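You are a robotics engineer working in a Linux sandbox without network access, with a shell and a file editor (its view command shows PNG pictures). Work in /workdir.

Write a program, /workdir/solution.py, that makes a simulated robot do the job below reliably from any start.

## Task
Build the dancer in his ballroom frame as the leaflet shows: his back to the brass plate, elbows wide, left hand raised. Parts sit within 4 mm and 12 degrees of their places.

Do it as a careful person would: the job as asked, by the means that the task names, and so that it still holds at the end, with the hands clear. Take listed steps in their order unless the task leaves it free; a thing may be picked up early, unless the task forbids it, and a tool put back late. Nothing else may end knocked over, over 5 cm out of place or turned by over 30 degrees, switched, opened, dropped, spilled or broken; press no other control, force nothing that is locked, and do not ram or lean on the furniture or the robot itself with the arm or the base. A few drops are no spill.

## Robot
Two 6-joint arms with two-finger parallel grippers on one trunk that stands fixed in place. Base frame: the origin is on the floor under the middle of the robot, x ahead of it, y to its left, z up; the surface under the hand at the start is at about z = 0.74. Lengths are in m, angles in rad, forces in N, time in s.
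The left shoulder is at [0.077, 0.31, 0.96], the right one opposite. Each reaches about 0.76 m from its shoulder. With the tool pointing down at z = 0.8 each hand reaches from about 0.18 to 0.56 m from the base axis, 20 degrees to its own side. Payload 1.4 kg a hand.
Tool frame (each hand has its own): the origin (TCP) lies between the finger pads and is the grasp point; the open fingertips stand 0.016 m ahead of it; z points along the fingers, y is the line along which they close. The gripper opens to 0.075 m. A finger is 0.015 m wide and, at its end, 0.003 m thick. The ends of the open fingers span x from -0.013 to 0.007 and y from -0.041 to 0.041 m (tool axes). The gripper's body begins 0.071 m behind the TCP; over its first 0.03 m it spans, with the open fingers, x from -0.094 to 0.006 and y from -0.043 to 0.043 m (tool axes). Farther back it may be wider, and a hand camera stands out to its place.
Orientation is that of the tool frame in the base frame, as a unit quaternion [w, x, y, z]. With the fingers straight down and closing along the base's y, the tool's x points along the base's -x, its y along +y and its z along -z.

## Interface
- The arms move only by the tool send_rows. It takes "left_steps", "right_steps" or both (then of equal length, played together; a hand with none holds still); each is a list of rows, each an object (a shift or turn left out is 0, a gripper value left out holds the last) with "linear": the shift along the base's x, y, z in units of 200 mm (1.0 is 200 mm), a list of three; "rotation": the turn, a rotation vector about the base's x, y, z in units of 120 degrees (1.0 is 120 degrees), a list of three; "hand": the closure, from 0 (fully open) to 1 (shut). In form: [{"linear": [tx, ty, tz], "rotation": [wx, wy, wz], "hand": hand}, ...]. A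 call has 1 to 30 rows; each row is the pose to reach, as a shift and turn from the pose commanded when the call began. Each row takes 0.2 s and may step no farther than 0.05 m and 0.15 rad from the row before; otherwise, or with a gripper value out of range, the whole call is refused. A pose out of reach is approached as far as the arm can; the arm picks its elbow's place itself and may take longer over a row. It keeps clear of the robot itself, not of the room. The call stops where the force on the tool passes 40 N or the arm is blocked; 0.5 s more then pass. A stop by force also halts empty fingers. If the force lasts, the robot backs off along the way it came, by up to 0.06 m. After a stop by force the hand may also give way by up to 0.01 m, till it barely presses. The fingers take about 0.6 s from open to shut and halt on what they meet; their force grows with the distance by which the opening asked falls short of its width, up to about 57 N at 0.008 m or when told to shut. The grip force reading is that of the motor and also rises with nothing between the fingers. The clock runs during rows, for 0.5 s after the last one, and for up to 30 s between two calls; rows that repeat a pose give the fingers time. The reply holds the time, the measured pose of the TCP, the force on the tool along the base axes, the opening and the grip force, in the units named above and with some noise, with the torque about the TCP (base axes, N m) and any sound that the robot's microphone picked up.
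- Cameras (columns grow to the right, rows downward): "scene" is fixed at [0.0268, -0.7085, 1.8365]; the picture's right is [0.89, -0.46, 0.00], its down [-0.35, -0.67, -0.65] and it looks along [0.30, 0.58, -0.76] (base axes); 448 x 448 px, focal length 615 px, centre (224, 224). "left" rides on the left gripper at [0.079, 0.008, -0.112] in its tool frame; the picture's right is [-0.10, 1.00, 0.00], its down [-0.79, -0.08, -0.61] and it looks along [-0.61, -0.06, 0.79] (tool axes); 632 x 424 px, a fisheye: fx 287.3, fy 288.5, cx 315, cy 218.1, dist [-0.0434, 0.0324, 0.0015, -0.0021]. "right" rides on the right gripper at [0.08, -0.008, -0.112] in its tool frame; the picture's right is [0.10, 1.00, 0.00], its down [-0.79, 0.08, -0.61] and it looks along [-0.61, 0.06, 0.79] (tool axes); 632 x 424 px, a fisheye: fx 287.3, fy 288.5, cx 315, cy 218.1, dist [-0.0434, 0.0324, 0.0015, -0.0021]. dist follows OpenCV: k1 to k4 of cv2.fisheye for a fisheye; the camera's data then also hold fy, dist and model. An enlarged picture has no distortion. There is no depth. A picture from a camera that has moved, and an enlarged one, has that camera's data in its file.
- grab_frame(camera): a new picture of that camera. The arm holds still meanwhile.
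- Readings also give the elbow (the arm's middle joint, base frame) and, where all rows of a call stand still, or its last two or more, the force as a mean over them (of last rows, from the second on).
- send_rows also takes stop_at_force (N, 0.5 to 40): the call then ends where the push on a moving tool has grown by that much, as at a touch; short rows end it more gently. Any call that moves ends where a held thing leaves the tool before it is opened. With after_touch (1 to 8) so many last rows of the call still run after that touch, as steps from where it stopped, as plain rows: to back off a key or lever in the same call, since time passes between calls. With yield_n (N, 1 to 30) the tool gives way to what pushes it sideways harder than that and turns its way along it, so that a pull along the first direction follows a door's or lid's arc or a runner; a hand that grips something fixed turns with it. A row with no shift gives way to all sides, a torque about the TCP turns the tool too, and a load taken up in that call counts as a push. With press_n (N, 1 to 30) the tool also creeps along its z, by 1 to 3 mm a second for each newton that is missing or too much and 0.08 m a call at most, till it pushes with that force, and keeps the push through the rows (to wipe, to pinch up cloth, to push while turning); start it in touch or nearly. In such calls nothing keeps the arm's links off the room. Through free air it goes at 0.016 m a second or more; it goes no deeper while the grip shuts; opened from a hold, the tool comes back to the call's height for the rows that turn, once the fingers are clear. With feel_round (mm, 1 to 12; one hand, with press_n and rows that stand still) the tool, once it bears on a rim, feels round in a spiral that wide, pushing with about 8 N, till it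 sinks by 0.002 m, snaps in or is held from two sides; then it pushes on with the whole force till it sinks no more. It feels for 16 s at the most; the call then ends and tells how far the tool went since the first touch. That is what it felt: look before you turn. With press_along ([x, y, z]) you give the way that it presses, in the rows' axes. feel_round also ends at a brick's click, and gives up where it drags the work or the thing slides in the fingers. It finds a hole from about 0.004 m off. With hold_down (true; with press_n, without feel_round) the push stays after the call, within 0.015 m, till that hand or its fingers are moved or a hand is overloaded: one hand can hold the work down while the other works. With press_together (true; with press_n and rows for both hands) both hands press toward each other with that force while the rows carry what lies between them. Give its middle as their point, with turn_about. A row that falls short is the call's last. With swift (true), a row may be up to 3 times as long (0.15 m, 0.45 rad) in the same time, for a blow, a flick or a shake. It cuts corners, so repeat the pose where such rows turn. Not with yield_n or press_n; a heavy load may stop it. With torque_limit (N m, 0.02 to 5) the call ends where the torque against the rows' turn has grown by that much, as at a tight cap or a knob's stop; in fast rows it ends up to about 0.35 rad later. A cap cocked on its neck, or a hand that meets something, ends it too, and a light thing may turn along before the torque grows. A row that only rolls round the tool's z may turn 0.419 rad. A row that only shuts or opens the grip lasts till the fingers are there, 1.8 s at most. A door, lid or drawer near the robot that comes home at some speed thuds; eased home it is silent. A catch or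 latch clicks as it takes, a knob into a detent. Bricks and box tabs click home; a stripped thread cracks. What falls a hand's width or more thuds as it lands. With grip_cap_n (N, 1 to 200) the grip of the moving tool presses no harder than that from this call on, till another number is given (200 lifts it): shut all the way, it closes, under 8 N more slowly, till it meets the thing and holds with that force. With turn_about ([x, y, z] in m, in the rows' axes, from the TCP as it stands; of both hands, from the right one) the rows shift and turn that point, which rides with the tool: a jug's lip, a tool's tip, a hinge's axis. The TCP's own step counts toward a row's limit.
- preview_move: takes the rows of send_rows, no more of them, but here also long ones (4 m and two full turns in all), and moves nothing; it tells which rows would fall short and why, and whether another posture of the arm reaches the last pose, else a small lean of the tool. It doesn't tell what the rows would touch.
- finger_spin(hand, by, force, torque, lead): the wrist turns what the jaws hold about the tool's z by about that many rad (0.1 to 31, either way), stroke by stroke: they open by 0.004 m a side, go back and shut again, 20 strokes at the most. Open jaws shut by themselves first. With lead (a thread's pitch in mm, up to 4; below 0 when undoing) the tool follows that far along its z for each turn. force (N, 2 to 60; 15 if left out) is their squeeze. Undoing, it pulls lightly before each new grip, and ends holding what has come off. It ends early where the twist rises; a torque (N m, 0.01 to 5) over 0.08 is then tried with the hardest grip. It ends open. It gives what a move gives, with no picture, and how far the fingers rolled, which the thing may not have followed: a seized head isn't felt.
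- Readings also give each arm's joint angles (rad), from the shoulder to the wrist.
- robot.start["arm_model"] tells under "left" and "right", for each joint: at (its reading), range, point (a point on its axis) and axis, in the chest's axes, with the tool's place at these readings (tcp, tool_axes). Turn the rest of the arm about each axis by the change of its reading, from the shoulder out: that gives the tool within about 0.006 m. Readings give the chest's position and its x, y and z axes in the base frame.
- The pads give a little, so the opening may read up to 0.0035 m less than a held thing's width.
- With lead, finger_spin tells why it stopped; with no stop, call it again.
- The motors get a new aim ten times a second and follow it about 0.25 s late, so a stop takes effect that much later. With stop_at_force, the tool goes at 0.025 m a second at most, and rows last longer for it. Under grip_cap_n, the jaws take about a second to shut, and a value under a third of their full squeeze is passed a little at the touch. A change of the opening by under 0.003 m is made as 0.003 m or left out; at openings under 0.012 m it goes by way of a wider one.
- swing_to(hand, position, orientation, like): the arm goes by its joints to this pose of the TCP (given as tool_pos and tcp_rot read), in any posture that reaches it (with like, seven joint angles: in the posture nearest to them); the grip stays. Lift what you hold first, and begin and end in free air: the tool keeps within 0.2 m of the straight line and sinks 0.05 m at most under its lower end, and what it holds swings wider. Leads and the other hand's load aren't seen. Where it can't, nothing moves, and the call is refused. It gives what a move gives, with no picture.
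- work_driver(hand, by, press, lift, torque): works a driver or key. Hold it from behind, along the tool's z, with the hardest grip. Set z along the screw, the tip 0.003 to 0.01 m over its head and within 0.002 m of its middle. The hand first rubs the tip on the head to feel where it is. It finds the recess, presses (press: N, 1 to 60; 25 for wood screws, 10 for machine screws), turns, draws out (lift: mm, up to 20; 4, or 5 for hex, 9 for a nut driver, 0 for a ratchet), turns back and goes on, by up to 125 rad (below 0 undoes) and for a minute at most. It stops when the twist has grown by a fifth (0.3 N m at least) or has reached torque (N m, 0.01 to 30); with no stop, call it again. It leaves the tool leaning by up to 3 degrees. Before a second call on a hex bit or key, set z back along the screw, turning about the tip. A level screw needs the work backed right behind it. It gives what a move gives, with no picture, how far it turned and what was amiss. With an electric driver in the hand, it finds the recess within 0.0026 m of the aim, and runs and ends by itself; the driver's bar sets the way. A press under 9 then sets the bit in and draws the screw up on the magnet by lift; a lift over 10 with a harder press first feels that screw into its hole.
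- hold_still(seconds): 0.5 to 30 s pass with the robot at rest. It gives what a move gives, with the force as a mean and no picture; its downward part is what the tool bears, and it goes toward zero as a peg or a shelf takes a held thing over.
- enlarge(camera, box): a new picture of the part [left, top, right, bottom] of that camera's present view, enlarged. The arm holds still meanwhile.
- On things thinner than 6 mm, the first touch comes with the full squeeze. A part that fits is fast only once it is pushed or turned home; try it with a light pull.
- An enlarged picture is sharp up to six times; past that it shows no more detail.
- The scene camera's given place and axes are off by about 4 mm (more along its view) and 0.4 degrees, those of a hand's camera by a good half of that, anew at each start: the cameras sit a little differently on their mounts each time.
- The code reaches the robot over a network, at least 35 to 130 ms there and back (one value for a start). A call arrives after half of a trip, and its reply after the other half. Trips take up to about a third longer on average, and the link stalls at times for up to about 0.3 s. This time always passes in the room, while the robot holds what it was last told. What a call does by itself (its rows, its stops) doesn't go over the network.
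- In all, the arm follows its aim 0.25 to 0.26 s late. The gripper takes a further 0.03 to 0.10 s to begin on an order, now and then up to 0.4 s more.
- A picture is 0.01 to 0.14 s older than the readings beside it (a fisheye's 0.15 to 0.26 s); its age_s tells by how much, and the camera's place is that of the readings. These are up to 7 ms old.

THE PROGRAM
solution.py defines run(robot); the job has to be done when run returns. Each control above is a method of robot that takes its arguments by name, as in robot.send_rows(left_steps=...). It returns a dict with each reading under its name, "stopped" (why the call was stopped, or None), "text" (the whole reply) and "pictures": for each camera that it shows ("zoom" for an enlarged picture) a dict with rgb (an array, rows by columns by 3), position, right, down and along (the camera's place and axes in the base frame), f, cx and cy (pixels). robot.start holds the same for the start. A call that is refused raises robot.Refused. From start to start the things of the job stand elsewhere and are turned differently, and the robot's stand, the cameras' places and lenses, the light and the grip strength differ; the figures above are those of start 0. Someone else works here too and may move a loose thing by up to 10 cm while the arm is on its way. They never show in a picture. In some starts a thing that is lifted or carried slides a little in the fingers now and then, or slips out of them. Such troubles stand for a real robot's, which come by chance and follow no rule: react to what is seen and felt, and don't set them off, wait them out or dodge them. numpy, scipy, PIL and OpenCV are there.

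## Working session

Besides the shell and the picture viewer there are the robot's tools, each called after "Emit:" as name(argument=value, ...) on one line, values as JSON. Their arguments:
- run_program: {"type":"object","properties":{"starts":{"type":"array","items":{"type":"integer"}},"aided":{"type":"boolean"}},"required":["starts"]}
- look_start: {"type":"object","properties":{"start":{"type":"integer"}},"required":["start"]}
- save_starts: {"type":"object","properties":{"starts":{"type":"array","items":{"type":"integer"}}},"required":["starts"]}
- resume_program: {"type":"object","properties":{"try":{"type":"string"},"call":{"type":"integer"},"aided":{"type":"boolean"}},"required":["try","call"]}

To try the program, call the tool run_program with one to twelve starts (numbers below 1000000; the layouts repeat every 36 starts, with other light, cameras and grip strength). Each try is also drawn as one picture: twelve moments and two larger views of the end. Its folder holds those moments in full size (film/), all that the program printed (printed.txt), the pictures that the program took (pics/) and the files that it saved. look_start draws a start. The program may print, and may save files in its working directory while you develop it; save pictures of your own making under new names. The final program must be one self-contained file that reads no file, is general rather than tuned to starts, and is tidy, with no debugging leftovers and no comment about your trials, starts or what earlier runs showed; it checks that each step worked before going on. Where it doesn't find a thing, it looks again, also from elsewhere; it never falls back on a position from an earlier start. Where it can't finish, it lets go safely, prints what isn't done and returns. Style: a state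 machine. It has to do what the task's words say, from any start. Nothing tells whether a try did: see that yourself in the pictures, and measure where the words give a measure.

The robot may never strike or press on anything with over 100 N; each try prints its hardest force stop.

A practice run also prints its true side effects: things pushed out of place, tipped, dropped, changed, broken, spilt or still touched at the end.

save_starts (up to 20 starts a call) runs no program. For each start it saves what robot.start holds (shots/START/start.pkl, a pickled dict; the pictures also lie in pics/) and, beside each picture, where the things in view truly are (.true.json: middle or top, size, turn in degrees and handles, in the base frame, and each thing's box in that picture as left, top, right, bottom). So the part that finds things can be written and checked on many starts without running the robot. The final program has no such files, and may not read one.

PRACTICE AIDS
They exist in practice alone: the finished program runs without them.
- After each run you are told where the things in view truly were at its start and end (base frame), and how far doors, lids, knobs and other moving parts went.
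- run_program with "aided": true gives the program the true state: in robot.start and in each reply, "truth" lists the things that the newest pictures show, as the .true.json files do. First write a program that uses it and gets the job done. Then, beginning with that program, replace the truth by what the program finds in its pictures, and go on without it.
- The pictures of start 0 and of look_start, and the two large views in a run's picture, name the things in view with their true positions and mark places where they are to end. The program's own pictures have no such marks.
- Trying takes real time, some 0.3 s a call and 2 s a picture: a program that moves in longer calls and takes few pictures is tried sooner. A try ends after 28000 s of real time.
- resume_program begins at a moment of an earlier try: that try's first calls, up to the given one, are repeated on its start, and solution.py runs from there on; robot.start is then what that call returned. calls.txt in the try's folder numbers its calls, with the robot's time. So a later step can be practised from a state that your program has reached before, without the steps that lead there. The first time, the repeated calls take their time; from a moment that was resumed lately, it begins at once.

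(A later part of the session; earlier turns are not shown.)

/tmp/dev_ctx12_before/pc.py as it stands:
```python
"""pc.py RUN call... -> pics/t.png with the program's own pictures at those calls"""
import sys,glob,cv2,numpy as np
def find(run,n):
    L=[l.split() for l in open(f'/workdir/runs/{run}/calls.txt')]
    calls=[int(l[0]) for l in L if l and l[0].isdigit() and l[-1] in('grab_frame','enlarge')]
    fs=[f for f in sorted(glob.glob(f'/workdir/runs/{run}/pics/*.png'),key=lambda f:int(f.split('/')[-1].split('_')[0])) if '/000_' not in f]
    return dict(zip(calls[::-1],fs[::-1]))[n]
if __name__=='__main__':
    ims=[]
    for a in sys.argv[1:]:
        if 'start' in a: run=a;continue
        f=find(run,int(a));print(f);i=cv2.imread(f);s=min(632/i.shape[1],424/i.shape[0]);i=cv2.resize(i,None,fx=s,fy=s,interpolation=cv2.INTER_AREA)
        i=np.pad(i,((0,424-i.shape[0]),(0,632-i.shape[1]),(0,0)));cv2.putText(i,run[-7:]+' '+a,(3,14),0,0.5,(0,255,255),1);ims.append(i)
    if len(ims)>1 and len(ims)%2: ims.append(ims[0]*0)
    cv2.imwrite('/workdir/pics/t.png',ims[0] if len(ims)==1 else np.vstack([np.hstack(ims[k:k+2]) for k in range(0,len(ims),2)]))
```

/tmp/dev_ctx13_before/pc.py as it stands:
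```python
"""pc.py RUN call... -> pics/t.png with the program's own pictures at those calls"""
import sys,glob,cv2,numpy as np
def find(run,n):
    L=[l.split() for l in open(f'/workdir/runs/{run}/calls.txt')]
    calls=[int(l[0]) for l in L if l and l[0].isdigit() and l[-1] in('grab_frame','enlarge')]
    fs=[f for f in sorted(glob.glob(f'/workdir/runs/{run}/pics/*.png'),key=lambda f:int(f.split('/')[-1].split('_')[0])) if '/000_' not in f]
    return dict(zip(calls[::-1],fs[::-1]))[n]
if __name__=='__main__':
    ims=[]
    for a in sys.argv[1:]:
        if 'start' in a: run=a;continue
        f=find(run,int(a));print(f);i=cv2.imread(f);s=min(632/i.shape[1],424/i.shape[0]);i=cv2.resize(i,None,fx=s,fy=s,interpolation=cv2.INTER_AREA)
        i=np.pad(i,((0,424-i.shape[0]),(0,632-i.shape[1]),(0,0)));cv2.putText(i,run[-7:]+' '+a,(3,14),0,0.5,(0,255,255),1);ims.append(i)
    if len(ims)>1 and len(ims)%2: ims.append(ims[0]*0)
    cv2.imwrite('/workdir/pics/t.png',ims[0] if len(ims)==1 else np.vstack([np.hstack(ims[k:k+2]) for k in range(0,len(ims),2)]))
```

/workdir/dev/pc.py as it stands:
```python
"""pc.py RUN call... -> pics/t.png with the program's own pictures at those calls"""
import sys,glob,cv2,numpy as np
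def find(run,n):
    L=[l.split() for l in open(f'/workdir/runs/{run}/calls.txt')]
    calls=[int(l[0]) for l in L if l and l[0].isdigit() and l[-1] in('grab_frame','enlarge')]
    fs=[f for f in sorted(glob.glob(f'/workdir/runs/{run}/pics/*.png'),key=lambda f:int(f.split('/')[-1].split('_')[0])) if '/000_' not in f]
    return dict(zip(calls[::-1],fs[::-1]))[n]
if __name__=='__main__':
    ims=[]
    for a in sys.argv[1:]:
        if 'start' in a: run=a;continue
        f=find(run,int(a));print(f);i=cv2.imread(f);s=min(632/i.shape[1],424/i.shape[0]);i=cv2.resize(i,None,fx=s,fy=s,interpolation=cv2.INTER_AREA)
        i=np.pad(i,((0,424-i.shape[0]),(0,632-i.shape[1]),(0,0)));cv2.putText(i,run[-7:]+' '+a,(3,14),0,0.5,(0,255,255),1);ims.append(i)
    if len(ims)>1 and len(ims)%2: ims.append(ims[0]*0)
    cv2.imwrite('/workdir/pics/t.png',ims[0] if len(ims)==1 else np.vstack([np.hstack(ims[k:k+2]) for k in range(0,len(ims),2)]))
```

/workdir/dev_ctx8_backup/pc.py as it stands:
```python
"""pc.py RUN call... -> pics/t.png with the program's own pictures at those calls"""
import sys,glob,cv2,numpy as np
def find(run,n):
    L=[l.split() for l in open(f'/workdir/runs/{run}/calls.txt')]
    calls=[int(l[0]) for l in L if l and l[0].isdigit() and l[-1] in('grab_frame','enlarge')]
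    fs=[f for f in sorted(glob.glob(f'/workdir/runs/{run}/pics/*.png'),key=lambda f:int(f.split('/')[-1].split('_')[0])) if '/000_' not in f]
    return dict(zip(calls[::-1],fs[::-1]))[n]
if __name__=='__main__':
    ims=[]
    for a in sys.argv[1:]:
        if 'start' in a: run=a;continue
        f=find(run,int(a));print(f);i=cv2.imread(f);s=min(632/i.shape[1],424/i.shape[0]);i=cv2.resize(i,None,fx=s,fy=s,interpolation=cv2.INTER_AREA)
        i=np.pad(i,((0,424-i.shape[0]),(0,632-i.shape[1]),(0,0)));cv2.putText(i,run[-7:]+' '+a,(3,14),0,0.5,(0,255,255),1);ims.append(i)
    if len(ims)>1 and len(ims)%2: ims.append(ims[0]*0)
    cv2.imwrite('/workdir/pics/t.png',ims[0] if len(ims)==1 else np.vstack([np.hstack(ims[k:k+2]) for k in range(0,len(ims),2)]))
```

```bash
cd /workdir && python - <<'EOF'
L=[l.split() for l in open('runs/038_start23/calls.txt')]
print(' | '.join(f'{l[0]} {l[1]} {l[3][:4]}' for l in L[1000:1096]))
EOF
cat dev/j_find.py
```

```text
1001 1739.7 hold | 1002 1739.8 grab | 1003 1740.1 enla | 1004 1740.2 enla | 1005 1740.2 enla | 1006 1740.3 enla | 1007 1740.4 enla | 1008 1742.7 send | 1009 1743.8 hold | 1010 1743.8 grab | 1011 1744.1 enla | 1012 1744.2 enla | 1013 1744.2 enla | 1014 1744.3 enla | 1015 1746.7 send | 1016 1747.7 hold | 1017 1747.8 grab | 1018 1748.0 enla | 1019 1748.1 enla | 1020 1750.7 send | 1021 1751.7 hold | 1022 1751.8 grab | 1023 1752.1 enla | 1024 1755.4 send | 1025 1756.5 hold | 1026 1756.6 grab | 1027 1761.5 send | 1028 1762.6 hold | 1029 1762.6 grab | 1030 1763.0 enla | 1031 1763.0 enla | 1032 1763.1 enla | 1033 1766.1 send | 1034 1767.2 hold | 1035 1767.2 grab | 1036 1767.5 enla | 1037 1767.6 enla | 1038 1770.5 send | 1039 1771.6 hold | 1040 1771.7 grab | 1041 1771.8 enla | 1042 1771.9 enla | 1043 1772.0 enla | 1044 1775.8 send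 | 1045 1776.8 hold | 1046 1776.9 grab | 1047 1777.2 enla | 1048 1779.5 send | 1049 1780.6 hold | 1050 1780.7 grab | 1051 1780.8 enla | 1052 1783.3 send | 1053 1784.3 hold | 1054 1784.4 grab | 1055 1784.6 enla | 1056 1786.7 send | 1057 1787.8 hold | 1058 1787.9 grab | 1059 1821.2 send | 1060 1824.0 send | 1061 1825.1 hold | 1062 1825.2 grab | 1063 1825.8 enla | 1064 1825.9 enla | 1065 1825.9 enla | 1066 1828.5 send | 1067 1829.6 hold | 1068 1829.6 grab | 1069 1829.9 enla | 1070 1830.0 enla | 1071 1830.1 enla | 1072 1830.1 enla | 1073 1833.4 send | 1074 1834.5 hold | 1075 1834.5 grab | 1076 1834.8 enla | 1077 1834.9 enla | 1078 1837.4 send | 1079 1838.5 hold | 1080 1838.5 grab | 1081 1838.8 enla | 1082 1838.9 enla | 1083 1839.0 enla | 1084 1841.7 send | 1085 1842.8 hold | 1086 1842.8 grab | 1087 1843.5 enla | 1088 1843.5 enla | 1089 1843.6 enla | 1090 1843.7 enla | 1091 1846.5 send | 1092 1847.5 hold | 1093 1847.6 grab | 1094 1847.9 enla | 1095 1848.0 enla | 1096 1851.5 send
from i_match import *


# ---------------------------------------------------------------- finding the things of the job

KIT = ['shoe', 'shoe', 'shin', 'shin', 'thigh', 'thigh', 'pelvis', 'waist ring', 'waist ring', 'chest', 'left scapula',
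       'right scapula', 'upper arm', 'upper arm', 'raised forearm', 'level forearm', 'raised hand', 'level hand', 'neck ring', 'head']
KIT_AREA, WHOLE_AREA = np.array([(-0.17, -0.47), (0.23, 0.47)]), np.array([(-0.17, -0.58), (0.34, 0.58)])    # table axes
# Where things that haven't been found yet may be: parts, the plinth and the leaflet.
UNKNOWN = [Shape(block(GREY, (-220, 300), (-520, 520), (100, 110))), Shape(block(GREY, (-200, 200), (-200, 200), (110, 170))),
           Shape(Piece([ring([(140, 0), (300, 0), (450, 265), (290, 265)], y, axis=1) for y in (-520, -10)], PAPER))]


ROUND = ('shin', 'thigh', 'neck ring')    # only the hole tells how these are turned
RING_FLIP = pose(about(0, np.pi), 11 * MM * EZ)    # a waist ring looks the same either way up; it keeps the side up that it is found with


def variants(kind):
    """Moves, in a part's own axes, after which it looks much the same."""
    shape = SHAPES[kind]
    yaws = (0,) if kind in ROUND + ('pelvis', 'waist ring', 'left scapula', 'right scapula') else (0, np.pi)
    flips = (0,) if kind in ('pelvis', 'waist ring', 'left scapula', 'right scapula', 'chest', 'raised hand') else (0, np.pi)
    return [pose(about(2, yaw) @ about(0, flip), shape.middle) @ pose(position=-shape.middle) for flip in flips for yaw in yaws]


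def keyed(kind, T, pictures):
    """The pose of a part, turned about its hole as the pictures show that hole where its outline tells little."""
    for _ in range(2 if kind in ROUND + ('head', 'raised forearm', 'raised hand') else 0):
        yaw = hole_turn(SHAPES[kind], T, pictures)
        if yaw is not None and (kind in ROUND or abs(yaw) < 20 * DEG):
            T = T @ pose(about(2, yaw))
    return T


class Finder:
    """Finds the table, the plinth, the leaflet and the parts."""

    def __init__(self, room):
        self.room, self.plinth_lost, self.overlooked = room, True, False
        self.greys = {arm: [] for arm in room.arms}

    def explain(self, pictures, without=()):
        """Masks what is known already."""
        room, space = self.room, self.room.space()
        for picture in pictures:
            things = [(t.shape, t.pose) for t in room.things
                      if t.kind != 'mat' and t not in without and picture.may_show(t.shape, t.pose)]
            points = picture.explain(things, TABLE_HEIGHT + MAT_HEIGHT / 2)
            local = apply(inverse(room.table.T), points)[..., :2]
            on_table = ((local > TABLE_LOW + 0.01) & (local < TABLE_HIGH - 0.01)).all(-1)
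            margin = 4 if picture.fisheye is None else 1
            picture.bare = ndimage.binary_erosion(picture.open, iterations=margin, border_value=1) \
                & on_table & (np.abs(space.off_mats(points)) > 8 * MM)

    def best_of(self, kind, shape, pictures, poses, reach):
        """Fits a large thing from several rough poses; gives the best fit's support and pose."""
        blockers = [(t.shape, t.chain) for t in self.room.things if t.kind not in ('mat', kind)]
        found = []
        for T in poses:
            node = Node(T, [0.02, 0.02, 0.002, 0.004, 0.004, 0.15])
            fit = Fit([(picture, [(shape, [node])], blockers) for picture in pictures if picture.may_show(shape, T)], ladder(reach))
            share, count = fit.support()
            found.append((share * min(count / 100, 1), flat(node.T)))
            fit.undo()
        return max(found, key=lambda item: item[0])

    def find_table(self, pictures):
        """Places the table by its green mats; tells whether they were there."""
        room = self.room
        poses = flat_poses(pose(position=TABLE_HEIGHT * EZ), np.arange(0.22, 0.6, 0.008), np.arange(-0.06, 0.32, 0.008))
        points = np.concatenate([apply(mat.T, MAT.skin(0.02)[0][::3]) for mat in room.mats])
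        for picture in pictures:
            picture.explain([(BEAM, np.eye(4))], TABLE_HEIGHT)
        room.table.T = poses[scan(pictures, poses, points, GREEN, np.ones(len(points))).argmax()]
        return min([self.anchor(arm, picture) for arm, picture in zip(room.arms, pictures)]) > 0.3

    def green_shift(self, picture, mat):
        """The level move that takes a mat to where a picture shows its green."""
        rims = [ring(np.concatenate([np.linspace(a, b, 9, endpoint=False) for a, b in zip(corners, np.roll(corners, 1, 0))]), MAT_HEIGHT)
                for corners in (square(*MAT_HALF + more) for more in np.array([-40, -20, -6, 6, 20]) * MM)]
        points = apply(mat.pose, np.concatenate(rims))
        foot, steps = flat(picture.pose), np.arange(-10, 11) * 7 * MM
        moves = flat_poses(foot, steps, steps, np.arange(-3, 4) * 0.035) @ inverse(foot)
        shift, angle = gap(moves @ foot, foot)
        self.explain([picture])
        scores = scan([picture], moves, points, GREEN, np.repeat([1, 1, 1, -1, -1], len(rims[0])))
        seen = picture.open_at(picture.project(apply(moves, points))).sum(1)
        return moves[(scores / (seen + 40) - 0.3 * shift - 0.1 * angle).argmax()]

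    def anchor(self, arm, picture):
        """Fits the mats, and with them the hand, to a whole picture; gives the best support.
        The farther mat counts only once both have been seen from above."""
        order, best = sorted(self.room.stands, key=lambda stands: np.linalg.norm(stands.carrier.middle - picture.pose[:3, 3])), 0
        for stands in order[:1 + self.overlooked]:
            mat = stands.carrier
            doubts = [(mat, mat.scatter(6 * MM, 0, 0, 0.02))] + [(arm.hand, np.diag(Hand.SPREAD ** 2) / 8)] * (best < 0.55)
            best = max(best, self.fit_mat(arm, picture, mat, stands, doubts))
        return best

    def fit_mat(self, arm, picture, mat, stands, doubts):
        """Learns from a mat that fits well. Where it fits badly, a fit that begins from where its green shows
        is tried too, with the doubts (estimates and covariances) added."""
        room = self.room

        def support(nudges=()):
            fit = room.belief.propose(room.views([picture], [mat]), 0.015, nudges=nudges)
            share, count = fit.support()
            fit.undo()
            return share * min(count / 60, 1), count

        (plain, count), nudges, sure = support(), [], room.belief.P.copy()
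        if plain < 0.6 and count > 40:
            nudges = [(arm.hand, inverse(self.green_shift(picture, mat)) @ arm.tool)]
            for estimate, doubt in doubts:
                room.belief.loosen(estimate, doubt)
            print('   anchor',arm.side,room.mats.index(mat),count,'%.2f %.2f'%(plain,support(nudges)[0]),(nudges[0][1]-arm.tool)[:2,3]*1000) #DBG
            if support(nudges)[0] < max(plain + 0.15, 0.55):
                room.belief.P, nudges = sure, []
        if plain < 0.45 and not nudges:
            return plain
        return room.observe([picture], [mat, stands], 0.015, nudges=nudges)[mat] or 0

    def overlook(self, arm):
        """Shows an arm both mats at once from above, which tells how they lie to each other."""
        corners = np.concatenate([apply(mat.pose, ring(square(*MAT_HALF), MAT_HEIGHT + 1 * MM)) for mat in self.room.mats])
        if self.room.visit(arm, corners, 0.38, lambda ways: 8 * (1 - ways[:, 2])):
            self.overlooked = True
            self.take_stock(arm, [])

    def learn_grey(self, arm, picture):
        """Learns the table's colour in the arm's camera from a whole picture."""
        self.explain([picture])
        points = flat_poses(self.room.table.T, np.arange(-0.18, 0.18, 0.01), np.arange(-0.55, 0.55, 0.01))[:, :3, 3]
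        pixels = picture.project(points[self.room.space().off_mats(points) > 0.015])
        pixels = pixels[picture.open_at(pixels)]
        if len(pixels) > 50:
            self.greys[arm].append(picture.sample(pixels[None], 1)[0] + arm.grey)
            arm.grey[:] = np.median(np.concatenate(self.greys[arm]), 0)

    def find_plinth(self, pictures):
        """The plinth's pose, from its brown top and its brass plate, or None."""
        self.explain(pictures, [self.room.plinth])
        x, y = grid(np.linspace(-96, 96, 13), np.linspace(-78, 78, 11))
        plate = np.linspace(-45, 45, 8)
        points = np.stack([np.append(x, plate), np.append(y, 0 * plate - 49), np.full(len(x) + 8, 16)], 1) * MM
        inside = (np.abs(x) < 70) & (np.abs(y) < 55)
        outside = (np.abs(x) > 90) | (np.abs(y) > 70)
        paints, weights = np.repeat([BROWN, BRASS], [len(x), 8]), np.append(inside - 0.7 * outside, np.full(8, 4))
        poses = flat_poses(self.room.table.T, np.arange(-0.17, 0.2, 0.015), np.arange(-0.17, 0.18, 0.015))
        core = np.linalg.norm(points[:, :2], axis=1) < 0.06
        start = poses[scan(pictures, poses, points[core], BROWN, np.ones(core.sum())).argmax()]
        near = np.arange(-0.04, 0.041, 0.01)
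        poses = flat_poses(start, near, near, np.arange(40) * 9 * DEG)
        share, T = self.best_of('plinth', PLINTH, pictures, poses[np.argsort(-scan(pictures, poses, points, paints, weights))[:3]], 0.015)
        plate_seen = scan(pictures, T[None], points[-8:], BRASS, np.ones(8))[0]
        return T if share > 0.4 and plate_seen > 1 else None

    def find_leaflet(self, pictures):
        """The leaflet's pose, from the white rim of its board, or None."""
        self.explain(pictures, [self.room.leaflet])
        up, across = np.linspace(8, 290, 12), np.linspace(-200, 200, 16)
        rims = [(np.concatenate([up, up, 0 * across + inset]), np.concatenate([0 * up + 212 - inset, 0 * up - 212 + inset, across]))
                for inset in (8, -12)]
        along, y = np.concatenate(rims, 1)
        points = np.stack([along * 0.5, y, along * 0.866], 1) * MM
        poses = flat_poses(self.room.table.T, np.arange(0.14, 0.35, 0.01), np.arange(-0.34, -0.18, 0.01), np.arange(-18, 19, 3) * DEG)
        scores = scan(pictures, poses, points, PAPER, np.repeat([1, -0.6], len(y) // 2))
        share, T = self.best_of('leaflet', LEAFLET, pictures, poses[np.argsort(-scores)[:4]], 0.02)
        return T if share > 0.35 else None

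    def sweep(self, arm, low, high, sides=3):
        """Enlarged and whole pictures that show the table between two corners (table axes) from several sides."""
        room = self.room
        cells = flat_poses(room.table.T, *[np.arange(a, b + 0.01, 0.04) for a, b in zip(low, high)])[:, :3, 3] + 0.02 * EZ
        cells = cells[cells[:, 0] > 0.172]
        near = np.linalg.norm(cells[:, None] - cells, axis=-1) < 0.1
        need, seen, pictures = np.full(len(cells), sides), [np.zeros_like(cells)], []
        for _ in range(5 * sides):
            for thing in filter(None, [room.basket, room.leaflet, room.plinth]):
                need[thing.shape.depth(apply(inverse(thing.pose), cells - 0.018 * EZ)) < 5 * MM] = 0
            wants = near @ need.clip(0) ** 2 * (need > 0)
            if not wants.any() or (pictures and wants.max() < 3):
                break
            k = wants.argmax()
            wanted, before = near[k] & (need > 0), need.copy()
            earlier = np.array(seen)[:, k]
            if room.visit(arm, cells[wanted], 0.34, lambda ways: 3 * (0.85 - ways[:, 2]).clip(0) + crowding(ways, earlier, 0.5)):
                pictures.append(self.take_stock(arm, pictures))
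                frame = pictures[-1]
                rays = frame.pose[:3, 3] - cells
                ways = unit(rays)
                good = frame.open_at(frame.project(cells)) & (ways[:, 2] > 0.6) & (np.linalg.norm(rays, axis=1) < 0.55) \
                    & (ways @ frame.pose[:3, 2] < -0.72) & (np.sum(np.array(seen) * ways, -1).max(0) < np.cos(0.25))
                while (counts := (near & good & (need > 0)).sum(1) * (1 + 0.5 * wanted)).max() > 3:
                    group = near[counts.argmax()] & good & (need > 0)
                    pictures.append(room.keep(room.snap(arm, (cells[group].min(0) + cells[group].max(0)) / 2, 0.24), arm))
                    shown = good & pictures[-1].contains(pictures[-1].project(cells), 40)
                    seen.append(ways * shown[:, None])
                    need, good = need - shown, good & ~shown & ~group
            if (need == before)[wanted].mean() > 0.5:
                need -= wanted & (need == before)
        return pictures

    def shows_plinth(self, picture):
        """Whether the plinth's place is in plain view."""
        room = self.room
        points = apply(room.plinth.pose, ring(np.transpose(grid(*np.linspace(-PLINTH_HALF, PLINTH_HALF, 6).T)), PLINTH_HEIGHT + 1 * MM))
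        covers = [(thing.shape, thing.pose) for thing in room.parts]
        shown = picture.contains(picture.project(points), 10) & ~picture.hidden(points, covers)
        return shown.mean() > 0.55 and unit(picture.pose[:3, 3] - points.mean(0))[2] > 0.4

    def look_at_plinth(self, arm):
        corners = apply(self.room.plinth.pose, ring(square(*PLINTH_HALF), PLINTH_HEIGHT + 1 * MM))
        if self.room.visit(arm, corners, 0.3, lambda ways: 3 * np.abs(ways[:, 2] - 0.7)):
            self.take_stock(arm, [])

    def take_stock(self, arm, earlier):
        """Takes a whole picture, which also tells of the hand, the plinth and the leaflet."""
        room = self.room
        picture = room.snap(arm)
        self.learn_grey(arm, picture)
        self.anchor(arm, picture)
        room.observe([picture], arm.fingers, 3 * MM)
        seen = room.plinth is not None and (room.track(room.plinth, [picture]) if self.shows_plinth(picture) else None)
        if seen is False or (seen is None and self.plinth_lost):
            T = self.find_plinth([picture])
            room.plinth = room.replace(room.plinth, 'plinth', PLINTH, T)
            seen = T is not None and room.track(room.plinth, [picture])
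        self.plinth_lost = self.plinth_lost if seen is None else not seen
        frames = [p for p in earlier if p.fisheye is not None][-2:] + [picture]
        if room.leaflet is None or room.track(room.leaflet, [picture]) is False:
            room.leaflet = room.replace(room.leaflet, 'leaflet', LEAFLET, self.find_leaflet(frames))
        self.explain([picture])
        return room.keep(picture, arm)

    def survey(self):
        """Finds the table and all that is on it."""
        room = self.room
        pictures = [arm.frame() for arm in room.arms]
        for arm, picture in zip(room.arms, pictures):
            room.observe([picture], arm.fingers, 3 * MM)
        if not self.find_table(pictures):
            self.look_for_table()
        self.comb(*KIT_AREA)

    def look_for_table(self):
        room = self.room
        for attempt in range(3):
            for arm in room.arms:
                arm.follow([REST[arm.side] * [1 - 0.6 * attempt, 1, 1, 1.2, 1, 1]])
            if self.find_table([room.snap(arm) for arm in room.arms]):
                return
        raise Setback('the table is not to be seen')

    @property
    def missing(self):
        """The kinds of the parts whose places aren't known."""
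        kinds = list(KIT)
        for part in self.room.parts:
            kinds.remove(part.kind)
        return kinds

    def comb(self, low, high):
        """Looks over the table between two corners (table axes), checks the parts known there, and finds missing ones."""
        room, pictures = self.room, []
        low, high = np.clip([low, high], *WHOLE_AREA)
        unknown = UNKNOWN[:1] + UNKNOWN[1:2] * self.plinth_lost + UNKNOWN[2:] * (room.leaflet is None)
        if room.plinth:
            room.dismiss(room.arms[0])
            room.dismiss(room.arms[1])
        try:
            room.unknown = [Thing('unknown', shape, np.eye(4), room.table) for shape in unknown]
            for arm, (a, b) in zip(room.arms, ((max(low[1], 0.03), high[1]), (low[1], min(high[1], -0.03)))):
                if a < b:
                    room.park(arm.other)
                    if not room.parts:
                        self.overlook(arm)
                    pictures += self.sweep(arm, (low[0], a), (high[0], b))
        finally:
            room.unknown = []
        if pictures:
            self.check(pictures)
            self.search(pictures, self.missing, low - (0.015, 0.05), high + 0.05)

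    def check(self, pictures):
        """Forgets the loose parts that the pictures don't show in their places."""
        room = self.room
        for part in room.loose:
            if any(picture.may_show(part.shape, part.pose) for picture in pictures):
                self.explain(pictures, [part])
                chosen = self.clearest(pictures, part.middle * [1, 1, 0] + (TABLE_HEIGHT + MAT_HEIGHT) * EZ, part.shape.radius)
                if len(chosen) > 2 and self.match(part, part.pose, chosen, 0.8).share < 0.5:
                    print('   gone',part.kind,part.middle*1000) #DBG
                    room.remove(part)

    def match(self, part, T, pictures, play, space=None):
        """A known part fitted to pictures from a pose."""
        blockers = [(t.shape, t.chain) for t in self.room.things if t.kind != 'mat' and t is not part]
        return Match(part.shape, T, pictures, blockers, space, play)

    def spots(self, pictures, kinds, low, high, attempt):
        """For each kind, the places between two corners (table axes) where such a part is likeliest."""
        room, cell = self.room, 3 * MM
        axes = [np.arange(a, b, cell) for a, b in zip(low, high)]
        ground = flat_poses(room.table.T, *axes)[:, :3, 3]
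        ground[:, 2] = room.space().ground(ground, 0)
        levels = np.array([6, 16, 32, 55]) * MM
        volume = evidence(pictures, (ground + levels[:, None, None] * EZ).reshape(-1, 3)).reshape(4, len(axes[0]), len(axes[1]), -1)
        behind = apply(inverse(room.leaflet.pose), ground) if room.leaflet else -ground
        volume[:, ((ground[:, 0] < 0.16) | ((behind[:, 0] > 0) & (np.abs(behind[:, 1]) < 0.21))).reshape(volume.shape[1:3])] = 0
        found = {}
        for kind in dict.fromkeys(kinds):
            shape = SHAPES[kind]
            own = np.isin(PART_PAINTS, [piece.colour for piece in shape.pieces if piece.radius > 0.3 * shape.radius])
            layers = volume[..., own].sum(-1)
            plan = ndimage.gaussian_filter(layers[:2].sum(0) + 0.7 * layers[2:].sum(0), shape.radius / 4 / cell)
            peaks = np.flatnonzero((plan == ndimage.maximum_filter(plan, int(shape.radius / cell / 2) * 2 + 1)) & (plan > 0.12))
            rivals = sum(SHAPES[other].pieces[0].colour == shape.pieces[0].colour for other in kinds)
            found[kind] = ground[peaks[np.argsort(-plan.ravel()[peaks])[:rivals + 3 + 2 * attempt]]]
        return found

    def clearest(self, pictures, spot, radius, count=4):
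        """The pictures that show a place best, from differing sides."""
        points = spot + np.concatenate([ring(oval(radius, radius, count=8), z) for z in (0.004, radius)]) * [0.7, 0.7, 1]
        ways = unit(np.array([picture.pose[:3, 3] for picture in pictures]) - spot)
        worth = np.array([picture.open_at(picture.project(points)).mean() ** 2
                          * min(picture.scale(apply(inverse(picture.pose), spot)) / 2000, 1) for picture in pictures])
        chosen = []
        while len(chosen) < count and worth.max() > 0.08:
            k = worth.argmax()
            chosen.append(pictures[k])
            worth *= (np.arccos((ways @ ways[k]).clip(-1, 1)) / 0.3).clip(0.1, 1)
            worth[k] = 0
        return chosen

    def search(self, pictures, kinds, low, high):
        """Looks for parts of these kinds between two corners; adds those that it finds to the room."""
        room, kinds = self.room, list(kinds)
        for attempt in range(4 if kinds else 0):
            self.explain(pictures, [room.plinth] if attempt > 1 else [])
            space = room.space()
            blockers = [(t.shape, t.chain) for t in room.things if t.kind != 'mat']
            matches = []
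            for kind, spots in self.spots(pictures, kinds, low, high, attempt).items():
                shape, rough = SHAPES[kind], []
                for spot in spots:
                    chosen = self.clearest(pictures, spot, shape.radius)
                    lifts = np.arange(0, 9 if attempt < 2 else 50, 4) * MM
                    rough += [(*guess, chosen) for guess in guesses(shape, chosen, spot, space, lifts, 4)] if chosen else []
                rough.sort(key=lambda guess: -guess[0])
                matches += [(kind, Match(shape, T, chosen, blockers, space)) for _, T, chosen in rough[:(6 + 3 * attempt) * kinds.count(kind)]]
            new = []
            for kind, match in sorted(matches, key=lambda item: -item[1].score):
                least = 0.64 - 0.035 * attempt - 0.07 * (kind == 'head')
                if kind in kinds and match.share > least and match.score > 0 and not any(overlap(match.shape, match.T, t) for t in new):
                    match = self.polish(kind, match, space)
                    T = match.T @ RING_FLIP if kind == 'waist ring' and match.T[2, 2] < 0 else match.T
                    new.append(room.add(kind, match.shape, keyed(kind, T, match.pictures), PLAY))
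                    print('   found',kind,'attempt',attempt,'share %.2f'%match.share,new[-1].middle*1000) #DBG
                    kinds.remove(kind)
            room.parts += new
            if not kinds:
                break

    def examine(self, part, pictures, moves):
        """Settles the pose of a part from pictures of this moment; False if it isn't there.
        moves: other poses to try, in its own axes."""
        if not pictures:
            return False
        room, holder = self.room, self.room.holder(part)
        fingers = [finger for arm in room.arms for finger in arm.fingers]
        self.explain(pictures, [part])
        room.observe(pictures, fingers, 3 * MM)
        space = None if holder else room.space(without=[part])
        matches = [self.match(part, part.pose, pictures, 0.25, space)]
        matches += [self.match(part, part.pose @ move, pictures, 0.8, space) for move in moves]
        pivot = holder.tool if holder else pose(about(0, np.pi / 2), part.middle)
        spread = np.array([3 * MM, 0, 3 * MM, 0.15, 0.3, 0.15] if holder else [4 * MM, 0, 4 * MM, 0.05, 0.3, 0.05])
        widths = [] if part.carrier is room.plinth else [0.7, 1, 1.6] if holder else [0.7, 1]
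        for width, enough in zip(widths, (0.65, 0.6, 0.6)):
            if max(match.share for match in matches) < enough:
                matches += [self.match(part, pivot @ untwist(slide) @ inverse(pivot) @ part.pose, pictures, 1.0, space)
                            for slide in room.random.normal(size=(12, 6)) * spread * width]
        best = max(matches, key=lambda match: match.score + 0.04 * abs(match.score) * matches[:2].count(match) * (1 + (match is matches[0])))
        print('   examine',len(pictures),part.kind,' '.join(f'{m.share:.2f}/{m.score:.0f}' for m in matches[:6]),len(matches),f'best {best.share:.2f}','moved',twist(inverse(part.pose)@best.T)*1000) #DBG
        if best.share < 0.45:
            return False
        room.assume(part, best.T if part.carrier is room.plinth else keyed(part.kind, best.T, pictures), part.carrier)
        return (room.observe(pictures, [part] + fingers, 2.5 * MM)[part] or 0) > 0.4

    def polish(self, kind, match, space):
        """Tries the poses that look much like a match."""
        tried = [Match(match.shape, match.T @ move, match.pictures, match.blockers, space, 0.6) for move in variants(kind)]
        return max(tried + [match], key=lambda m: m.score)


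def crowding(ways, earlier, width):
    """A cost for directions of view that lie near earlier ones."""
    return 2 * (1 - np.arccos((ways @ np.reshape(earlier, (-1, 3)).T).clip(-1, 1)) / width).clip(0).sum(1)


def overlap(shape, T, thing):
    """Whether a shape in a pose takes up the room of a thing."""
    points = apply(inverse(thing.pose) @ T, shape.skin(shape.radius / 8)[0])
    back = apply(inverse(T) @ thing.pose, thing.shape.skin(thing.shape.radius / 8)[0])
    return max((thing.shape.distance(points) < 1 * MM).mean(), (shape.distance(back) < 1 * MM).mean()) > 0.08
```

```bash
cd /workdir && python - <<'EOF'
L=[l.split() for l in open('runs/038_start23/calls.txt')]
print(' | '.join(f'{l[0]} {l[1]} {l[3][:4]}' for l in L[880:1000]))
EOF
```

```text
881 1610.1 send | 882 1611.1 hold | 883 1611.2 grab | 884 1611.5 enla | 885 1611.6 enla | 886 1613.7 send | 887 1614.8 hold | 888 1614.9 grab | 889 1615.2 enla | 890 1617.1 send | 891 1618.2 hold | 892 1618.2 grab | 893 1618.5 enla | 894 1621.2 send | 895 1622.3 hold | 896 1622.4 grab | 897 1625.1 send | 898 1626.1 hold | 899 1626.2 grab | 900 1650.9 send | 901 1653.9 send | 902 1654.9 hold | 903 1655.0 grab | 904 1655.3 enla | 905 1655.4 enla | 906 1655.5 enla | 907 1655.8 enla | 908 1658.3 send | 909 1659.4 hold | 910 1659.4 grab | 911 1659.6 enla | 912 1659.7 enla | 913 1659.8 enla | 914 1659.9 enla | 915 1662.7 send | 916 1663.7 hold | 917 1663.8 grab | 918 1664.0 enla | 919 1664.2 enla | 920 1664.2 enla | 921 1666.7 send | 922 1667.7 hold | 923 1667.8 grab | 924 1668.0 enla | 925 1668.1 enla | 926 1668.2 enla | 927 1668.3 enla | 928 1671.1 send | 929 1672.2 hold | 930 1672.2 grab | 931 1672.5 enla | 932 1672.6 enla | 933 1672.6 enla | 934 1672.7 enla | 935 1675.3 send | 936 1676.3 hold | 937 1676.4 grab | 938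 1676.6 enla | 939 1676.7 enla | 940 1676.8 enla | 941 1678.7 send | 942 1679.8 hold | 943 1679.8 grab | 944 1680.2 enla | 945 1684.0 send | 946 1685.1 hold | 947 1685.2 grab | 948 1685.5 enla | 949 1685.6 enla | 950 1690.1 send | 951 1691.2 hold | 952 1691.2 grab | 953 1691.4 enla | 954 1691.5 enla | 955 1691.6 enla | 956 1694.0 send | 957 1695.0 hold | 958 1695.1 grab | 959 1695.4 enla | 960 1695.5 enla | 961 1695.6 enla | 962 1698.5 send | 963 1699.6 hold | 964 1699.7 grab | 965 1702.4 send | 966 1703.5 hold | 967 1703.5 grab | 968 1703.7 enla | 969 1707.3 send | 970 1708.4 hold | 971 1708.5 grab | 972 1708.7 enla | 973 1708.8 enla | 974 1713.3 send | 975 1714.4 hold | 976 1714.5 grab | 977 1717.5 send | 978 1718.5 hold | 979 1718.6 grab | 980 1723.3 send | 981 1725.8 send | 982 1726.9 hold | 983 1727.0 grab | 984 1727.2 enla | 985 1727.3 enla | 986 1729.5 send | 987 1730.5 hold | 988 1730.6 grab | 989 1730.9 enla | 990 1731.0 enla | 991 1731.0 enla | 992 1731.1 enla | 993 1731.2 enla | 994 1733.7 send | 995 1734.9 hold | 996 1734.9 grab | 997 1735.1 enla | 998 1735.2 enla | 999 1735.3 enla | 1000 1738.7 send
```

```bash
cd /workdir && python - <<'EOF'
L=[l.split() for l in open('runs/038_start23/calls.txt')]
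print(' | '.join(f'{l[0]} {l[1]} {l[3][:4]}' for l in L[790:880]))
EOF
```

```text
791 1462.1 enla | 792 1478.1 send | 793 1480.5 send | 794 1481.6 hold | 795 1481.7 grab | 796 1485.2 send | 797 1488.4 send | 798 1491.5 send | 799 1495.5 send | 800 1496.5 hold | 801 1496.6 grab | 802 1496.8 enla | 803 1496.9 enla | 804 1501.1 send | 805 1502.1 hold | 806 1502.3 enla | 807 1502.3 enla | 808 1505.6 send | 809 1509.6 send | 810 1510.9 send | 811 1512.0 hold | 812 1512.1 enla | 813 1512.1 enla | 814 1517.1 send | 815 1518.2 hold | 816 1518.2 enla | 817 1518.3 enla | 818 1518.6 grab | 819 1518.7 grab | 820 1523.1 send | 821 1524.2 hold | 822 1524.2 grab | 823 1524.3 grab | 824 1525.1 send | 825 1526.2 hold | 826 1526.2 enla | 827 1526.3 enla | 828 1535.3 send | 829 1539.2 send | 830 1540.3 hold | 831 1540.4 grab | 832 1544.1 send | 833 1547.2 send | 834 1548.5 send | 835 1554.4 send | 836 1555.4 hold | 837 1555.5 grab | 838 1559.0 send | 839 1560.1 hold | 840 1560.2 enla | 841 1560.2 enla | 842 1564.3 send | 843 1565.3 hold | 844 1565.4 enla | 845 1565.5 enla | 846 1569.3 send | 847 1570.6 send | 848 1571.4 send | 849 1574.6 send | 850 1581.2 send | 851 1584.8 send | 852 1587.6 send | 853 1588.6 hold | 854 1588.7 grab | 855 1589.0 enla | 856 1589.1 enla | 857 1589.2 enla | 858 1590.9 send | 859 1591.9 hold | 860 1592.0 grab | 861 1592.3 enla | 862 1594.1 send | 863 1595.2 hold | 864 1595.2 grab | 865 1595.6 enla | 866 1595.7 enla | 867 1595.7 enla | 868 1598.6 send | 869 1599.7 hold | 870 1599.8 grab | 871 1600.1 enla | 872 1603.1 send | 873 1604.1 hold | 874 1604.2 grab | 875 1604.5 enla | 876 1604.6 enla | 877 1606.1 send | 878 1607.2 hold | 879 1607.3 grab | 880 1607.5 enla
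```

```bash
cd /workdir && python dev/pc.py 038_start23 844 845 1223 1224 1243 1244
```

```text
/workdir/runs/038_start23/pics/904_zoom.png
/workdir/runs/038_start23/pics/905_zoom.png
/workdir/runs/038_start23/pics/1287_zoom.png
/workdir/runs/038_start23/pics/1288_zoom.png
/workdir/runs/038_start23/pics/1308_zoom.png
/workdir/runs/038_start23/pics/1309_zoom.png
```

View /workdir/pics/t.png

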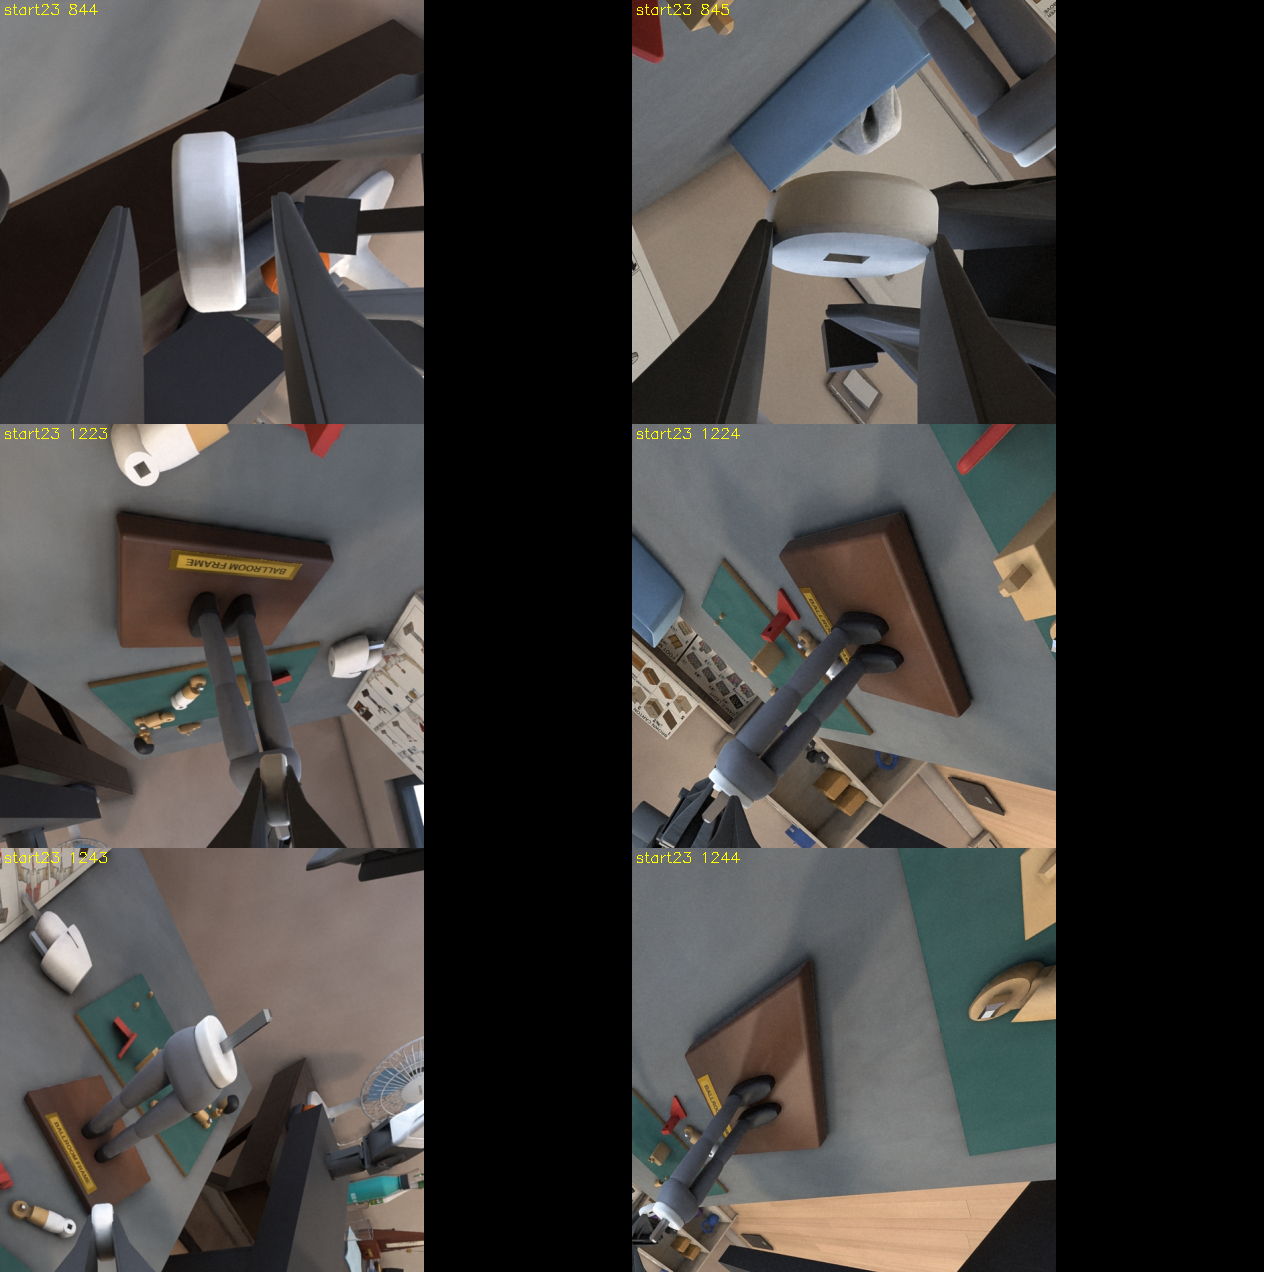

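```bash
cd /workdir && cat dev/t25.py; cat dev/drive.py | head -80; python - <<'EOF'
L=[l.split() for l in open('/workdir/runs/038_start18/calls.txt')]
print([ (l[0],l[1]) for l in L if l[-1]=='swing_to'])
EOF
```

```text
"""mock run: perfect robot, vision stubbed, random failures. t25.py RUN_startS failure_rate seed"""
import os,glob,sys,time,traceback
os.environ['OMP_NUM_THREADS']=os.environ['OPENBLAS_NUM_THREADS']='1'
from l_job import *
import l_job,j_find,dbg,drive,builtins
np.set_printoptions(precision=1,suppress=True,linewidth=200)
run,rate,seed=sys.argv[1],float(sys.argv[2]),int(sys.argv[3]);rng=np.random.default_rng(seed)
os.makedirs('/tmp/mock',exist_ok=True);os.chdir('/tmp/mock')
INSIDE=[]
class Mock:
    class Refused(Exception): pass
    def __init__(s): s.n=0;s.rows=0
    def setup(s,J):
        s.J=J;s.T={a.side:a.aim.copy() for a in J.room.arms};s.o={a.side:a.opening for a in J.room.arms}
    def reply(s):
        r={'stopped':None,'text':''};s.n+=1
        for k,T in s.T.items():
            x,y,z,w=Rotation.from_matrix(T[:3,:3]).as_quat();r[k+'_tcp_rot']=[w,x,y,z];r[k+'_tool_pos']=T[:3,3].copy();r[k+'_opening']=s.o[k];r[k+'_gripper_force']=0;r[k+'_ft_force']=r[k+'_ft_torque']=[0,0,0]
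        s.last=r;return r
    def hold_still(s,seconds): return s.reply()
    def send_rows(s,**k):
        side='left' if 'left_steps' in k else 'right';rows=k[side+'_steps'];T0=s.T[side];prev=T0;s.rows+=len(rows)
        for row in rows:
            T=pose(turn(np.array(row['rotation'])*120*DEG)@T0[:3,:3],T0[:3,3]+np.array(row['linear'])*.2)
            a,b=gap(T,prev)
            if a>.05 or b>.15: raise s.Refused(f'row too long {a:.3f} {b:.3f}')
            prev=T
            arm=[a for a in s.J.room.arms if a.side==side][0]
            if arm.held and len(rows)>1 and sys._getframe(2).f_code.co_name=='follow':
                p=apply(inverse(s.J.room.table.T),(T@inverse(arm.read)@arm.tool)[:3,3]);INSIDE.append((min((p[:2]-TABLE_LOW).min(),(TABLE_HIGH-p[:2]).min()),p[2]))
        s.T[side]=T
        if 'hand' in row:
            o=(1-row['hand'])*WIDEST;arm=[a for a in s.J.room.arms if a.side==side][0]
            if o==0:
                caller=sys._getframe(3).f_code.co_name
                o=s.o[side] if arm.held else s.J.plan.width-.001 if caller=='close_on' else 0
                if rng.random()<rate*(3 if caller=='recover' else 1): o=0
            s.o[side]=o
        return s.reply()
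robot=Mock()
J,name=dbg.load(sorted(glob.glob(f'/workdir/runs/{run}/ck/*choose.pkl'))[0],robot);drive.mend(J);robot.setup(J)
for p in J.room.parts:
    if p.kind=='waist ring' and p.pose[2,2]<0: p.put(p.pose@RING_FLIP,p.carrier)
home={p:(p.pose.copy()) for p in J.room.parts}
Room.snap=lambda s,arm,point=None,width=None:(arm.settle(),object())[1]
def observe(s,pictures,things,*a,**k): return {t:(0.9 if rng.random()>rate/8 else 0.1) for t in things}
Room.observe=observe
def examine(s,part,pictures,moves):
    if not pictures: print('  NO PICTURES',sys._getframe(1).f_code.co_name);return False
    if sys._getframe(1).f_code.co_name=='verify' and rng.random()<4*rate: part.put(shifted(part.pose,.004*EZ),part.carrier)
    return rng.random()>rate
Finder.examine=examine
Finder.take_stock=lambda s,arm,earlier:None
def comb(s,low,high):
    R=s.room;R.dismiss(R.arms[0]);R.dismiss(R.arms[1])
    for p,T in home.items():
        if p not in R.parts: R.parts.append(p);R.assume(p,T,R.table)
Finder.comb=comb
l_job.hole_turn=lambda *a:0 if rng.random()>5*rate else None
real=builtins.print
def quiet(*a,**k):
    if not(a and str(a[0]).startswith('   ')): real(*a,**k)
builtins.print=quiet
state=getattr(J,name);t=time.time();cur=None;line=[]
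while state:
    if J.step is not cur:
        if cur: real(f'{cur.name:17s}{time.time()-t:4.0f}s',' '.join(line),flush=True)
        cur=J.step;line=[];t=time.time()
    if state.__name__ not in('choose','decide','take','gauge','align','thread','lower','verify'): line.append(state.__name__)
    state=J.advance(state)
real(' '.join(line),'calls',robot.n,'rows',robot.rows)
N={'plinth':np.eye(4)}
for st in STEPS: N[st.name]=N[st.bearer]@st.seat
real('worst seat',np.max([gap(J.room.plinth.pose@N[k],p.pose) for k,p in J.built.items()],0)*1000,len(J.built))
I=np.array(INSIDE);real('table x %.2f'%J.room.table.T[0,3],'carried rows',len(I),'outside %.2f'%(I[:,0]<0).mean(),'<4cm %.2f'%(I[:,0]<.04).mean(),'<8cm %.2f'%(I[:,0]<.08).mean(),'height %.2f'%I[:,1].mean())
"""dev driver: logs states, checkpoints each step, draws fits"""
import os,sys,glob,json,traceback,time,pickle
from l_job import *
import dbg,viz
np.set_printoptions(precision=1,suppress=True,linewidth=200)
def mend(J):
    r=J.room;r.arms[0].other,r.arms[1].other=r.arms[::-1]
    for o,k,v in [(r,'lost',[]),(J.finder,'plinth_lost',False),(J.finder,'overlooked',True),(J,'at_peg',False),(J,'reviewed',False),(J,'reviews',0),(J,'searches',0),(J,'looks',0),(J,'tamps',0)]+[]:
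        if not hasattr(o,k): setattr(o,k,v)
    pass
    if J.step: J.step=next(s for s in STEPS if s.name==J.step.name)
def number(): return int(os.getcwd().split('start')[-1])
def drive(robot,stop=None,resume=None,patch=None,cap=1e9,skip=()):
    sys.stdout=open('log.txt','w',1);os.makedirs('ck',exist_ok=True);os.makedirs('v',exist_ok=True)
    pickle.dump(dict(robot.start),open('start.pkl','wb'));robot=dbg.Spy(robot)
    STEPS[:]=[s for s in STEPS if not any(k in s.name for k in skip)]
    if resume:
        path,n=resume;J,name=dbg.load(path,robot);robot.n=n;mend(J)
    else: J=Job(robot);name='survey'
    if patch: patch(J)
    obs=Room.observe
    def observe(room,pictures,things,*a,**k):
        v=obs(room,pictures,things,*a,**k)
        if any(p.fisheye is None for p in pictures) and any(t.kind not in('finger',) for t in things):
            ims=[viz.draw(p,th,bl,count=150) for p,th,bl in room.views(pictures,things)]
            h=max(i.shape[0] for i in ims);im=np.hstack([np.pad(i,((0,h-i.shape[0]),(0,0),(0,0))) for i in ims])
            cv2.imwrite(f'v/{robot.n:04d}.jpg',im[...,::-1],[1,85])
        return v
    Room.observe=observe
    state=getattr(J,name)
    while state:
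        name=state.__name__
        p=J.plan
        print(robot.stamp(),name.upper(),J.step.name if J.step else '',f'{p.arm.side} {p.way} c{p.cost:.1f} w{p.width*1000:.0f} rel{p.release*1000:.0f}' if p and name in('approach','carry','put_down','offer') else '')
        if name in('choose','decide','carry','recover','align','approach','verify','seek','review'): 
            dbg.dump((J,name),f'ck/{robot.n:04d}_{name}.pkl')
        if stop and stop(J,name): break
        if time.time()-robot.t0>cap and name in('choose','decide','recover','seek'): break
        try: state=J.advance(state)
        except Exception: traceback.print_exc(file=sys.stdout);break
    print(robot.stamp(),'END')
[('1944', '3414.4'), ('1953', '3440.8'), ('1997', '3541.0'), ('2006', '3569.6'), ('2018', '3595.2')]
```

```bash
cd /workdir && python - <<'EOF'
L=[l.split() for l in open('runs/038_start18/calls.txt')]
print(' | '.join(f'{l[0]} {l[1]} {l[3][:4]}' for l in L[1905:2060]))
EOF
ls runs/038_start18/film
```

```text
1906 3338.8 grab | 1907 3342.2 send | 1908 3343.3 hold | 1909 3343.4 enla | 1910 3343.5 enla | 1911 3347.4 send | 1912 3351.0 send | 1913 3352.0 send | 1914 3356.0 send | 1915 3357.5 send | 1916 3361.0 send | 1917 3365.4 send | 1918 3366.4 hold | 1919 3366.5 grab | 1920 3370.1 send | 1921 3373.3 send | 1922 3376.5 send | 1923 3377.6 hold | 1924 3377.7 grab | 1925 3378.0 enla | 1926 3378.1 enla | 1927 3382.2 send | 1928 3383.3 hold | 1929 3383.4 enla | 1930 3383.5 enla | 1931 3387.3 send | 1932 3388.4 send | 1933 3392.6 send | 1934 3393.7 hold | 1935 3393.8 enla | 1936 3393.9 enla | 1937 3398.2 send | 1938 3401.2 send | 1939 3409.2 send | 1940 3411.0 send | 1941 3412.1 hold | 1942 3412.2 grab | 1943 3413.6 send | 1944 3414.4 swin | 1945 3415.2 send | 1946 3418.9 send | 1947 3435.4 hold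 | 1948 3435.5 enla | 1949 3437.0 send | 1950 3438.1 hold | 1951 3438.2 grab | 1952 3440.0 send | 1953 3440.8 swin | 1954 3441.6 send | 1955 3445.5 send | 1956 3446.4 send | 1957 3463.4 send | 1958 3464.6 send | 1959 3465.7 hold | 1960 3465.8 grab | 1961 3469.4 send | 1962 3470.5 hold | 1963 3470.6 enla | 1964 3474.4 send | 1965 3478.2 send | 1966 3479.2 send | 1967 3483.4 send | 1968 3488.9 send | 1969 3489.7 send | 1970 3492.9 send | 1971 3494.4 send | 1972 3495.5 hold | 1973 3495.6 grab | 1974 3499.3 send | 1975 3503.0 send | 1976 3504.1 hold | 1977 3504.2 grab | 1978 3504.5 enla | 1979 3504.6 enla | 1980 3508.9 send | 1981 3510.0 hold | 1982 3510.1 enla | 1983 3510.2 enla | 1984 3514.0 send | 1985 3515.0 send | 1986 3519.2 send | 1987 3520.3 hold | 1988 3520.4 enla | 1989 3520.5 enla | 1990 3524.4 send | 1991 3527.9 send | 1992 3535.8 send | 1993 3537.8 send | 1994 3538.8 hold | 1995 3538.9 grab | 1996 3540.2 send | 1997 3541.0 swin | 1998 3541.8 send | 1999 3545.2 send | 2000 3564.2 hold | 2001 3564.3 enla | 2002 3566.0 send | 2003 3567.3 hold | 2004 3567.4 grab | 2005 3568.8 send | 2006 3569.6 swin | 2007 3570.4 send | 2008 3574.1 send | 2009 3575.0 send | 2010 3588.1 send | 2011 3589.2 hold | 2012 3589.3 enla | 2013 3590.5 send | 2014 3591.5 send | 2015 3592.6 hold | 2016 3592.8 grab | 2017 3594.3 send | 2018 3595.2 swin | 2019 3596.0 send | 2020 3600.1 send | 2021 3601.0 send | 2022 3618.5 send | 2023 3620.5 send | 2024 3621.6 hold | 2025 3621.7 grab | 2026 3625.6 send | 2027 3626.7 hold | 2028 3626.8 enla | 2029 3630.7 send | 2030 3634.4 send | 2031 3635.4 send | 2032 3639.6 send | 2033 3643.1 send | 2034 3646.3 send | 2035 3650.7 send | 2036 3656.1 send | 2037 3657.1 hold | 2038 3657.2 grab | 2039 3660.9 send | 2040 3666.0 send | 2041 3667.1 hold | 2042 3667.2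 grab | 2043 3667.5 enla | 2044 3667.6 enla | 2045 3671.9 send | 2046 3673.0 hold | 2047 3673.1 enla | 2048 3673.2 enla | 2049 3677.1 send | 2050 3678.1 send | 2051 3682.2 send | 2052 3683.3 hold | 2053 3683.4 enla | 2054 3683.6 enla | 2055 3691.3 send | 2056 3692.1 send | 2057 3693.2 hold | 2058 3693.3 grab | 2059 3697.1 send | 2060 3702.2 send
00_0s.png
01_72s.png
02_163s.png
03_376s.png
04_764s.png
05_1052s.png
06_1302s.png
07_1785s.png
08_2444s.png
09_3012s.png
10_3515s.png
11_4028s.png
```

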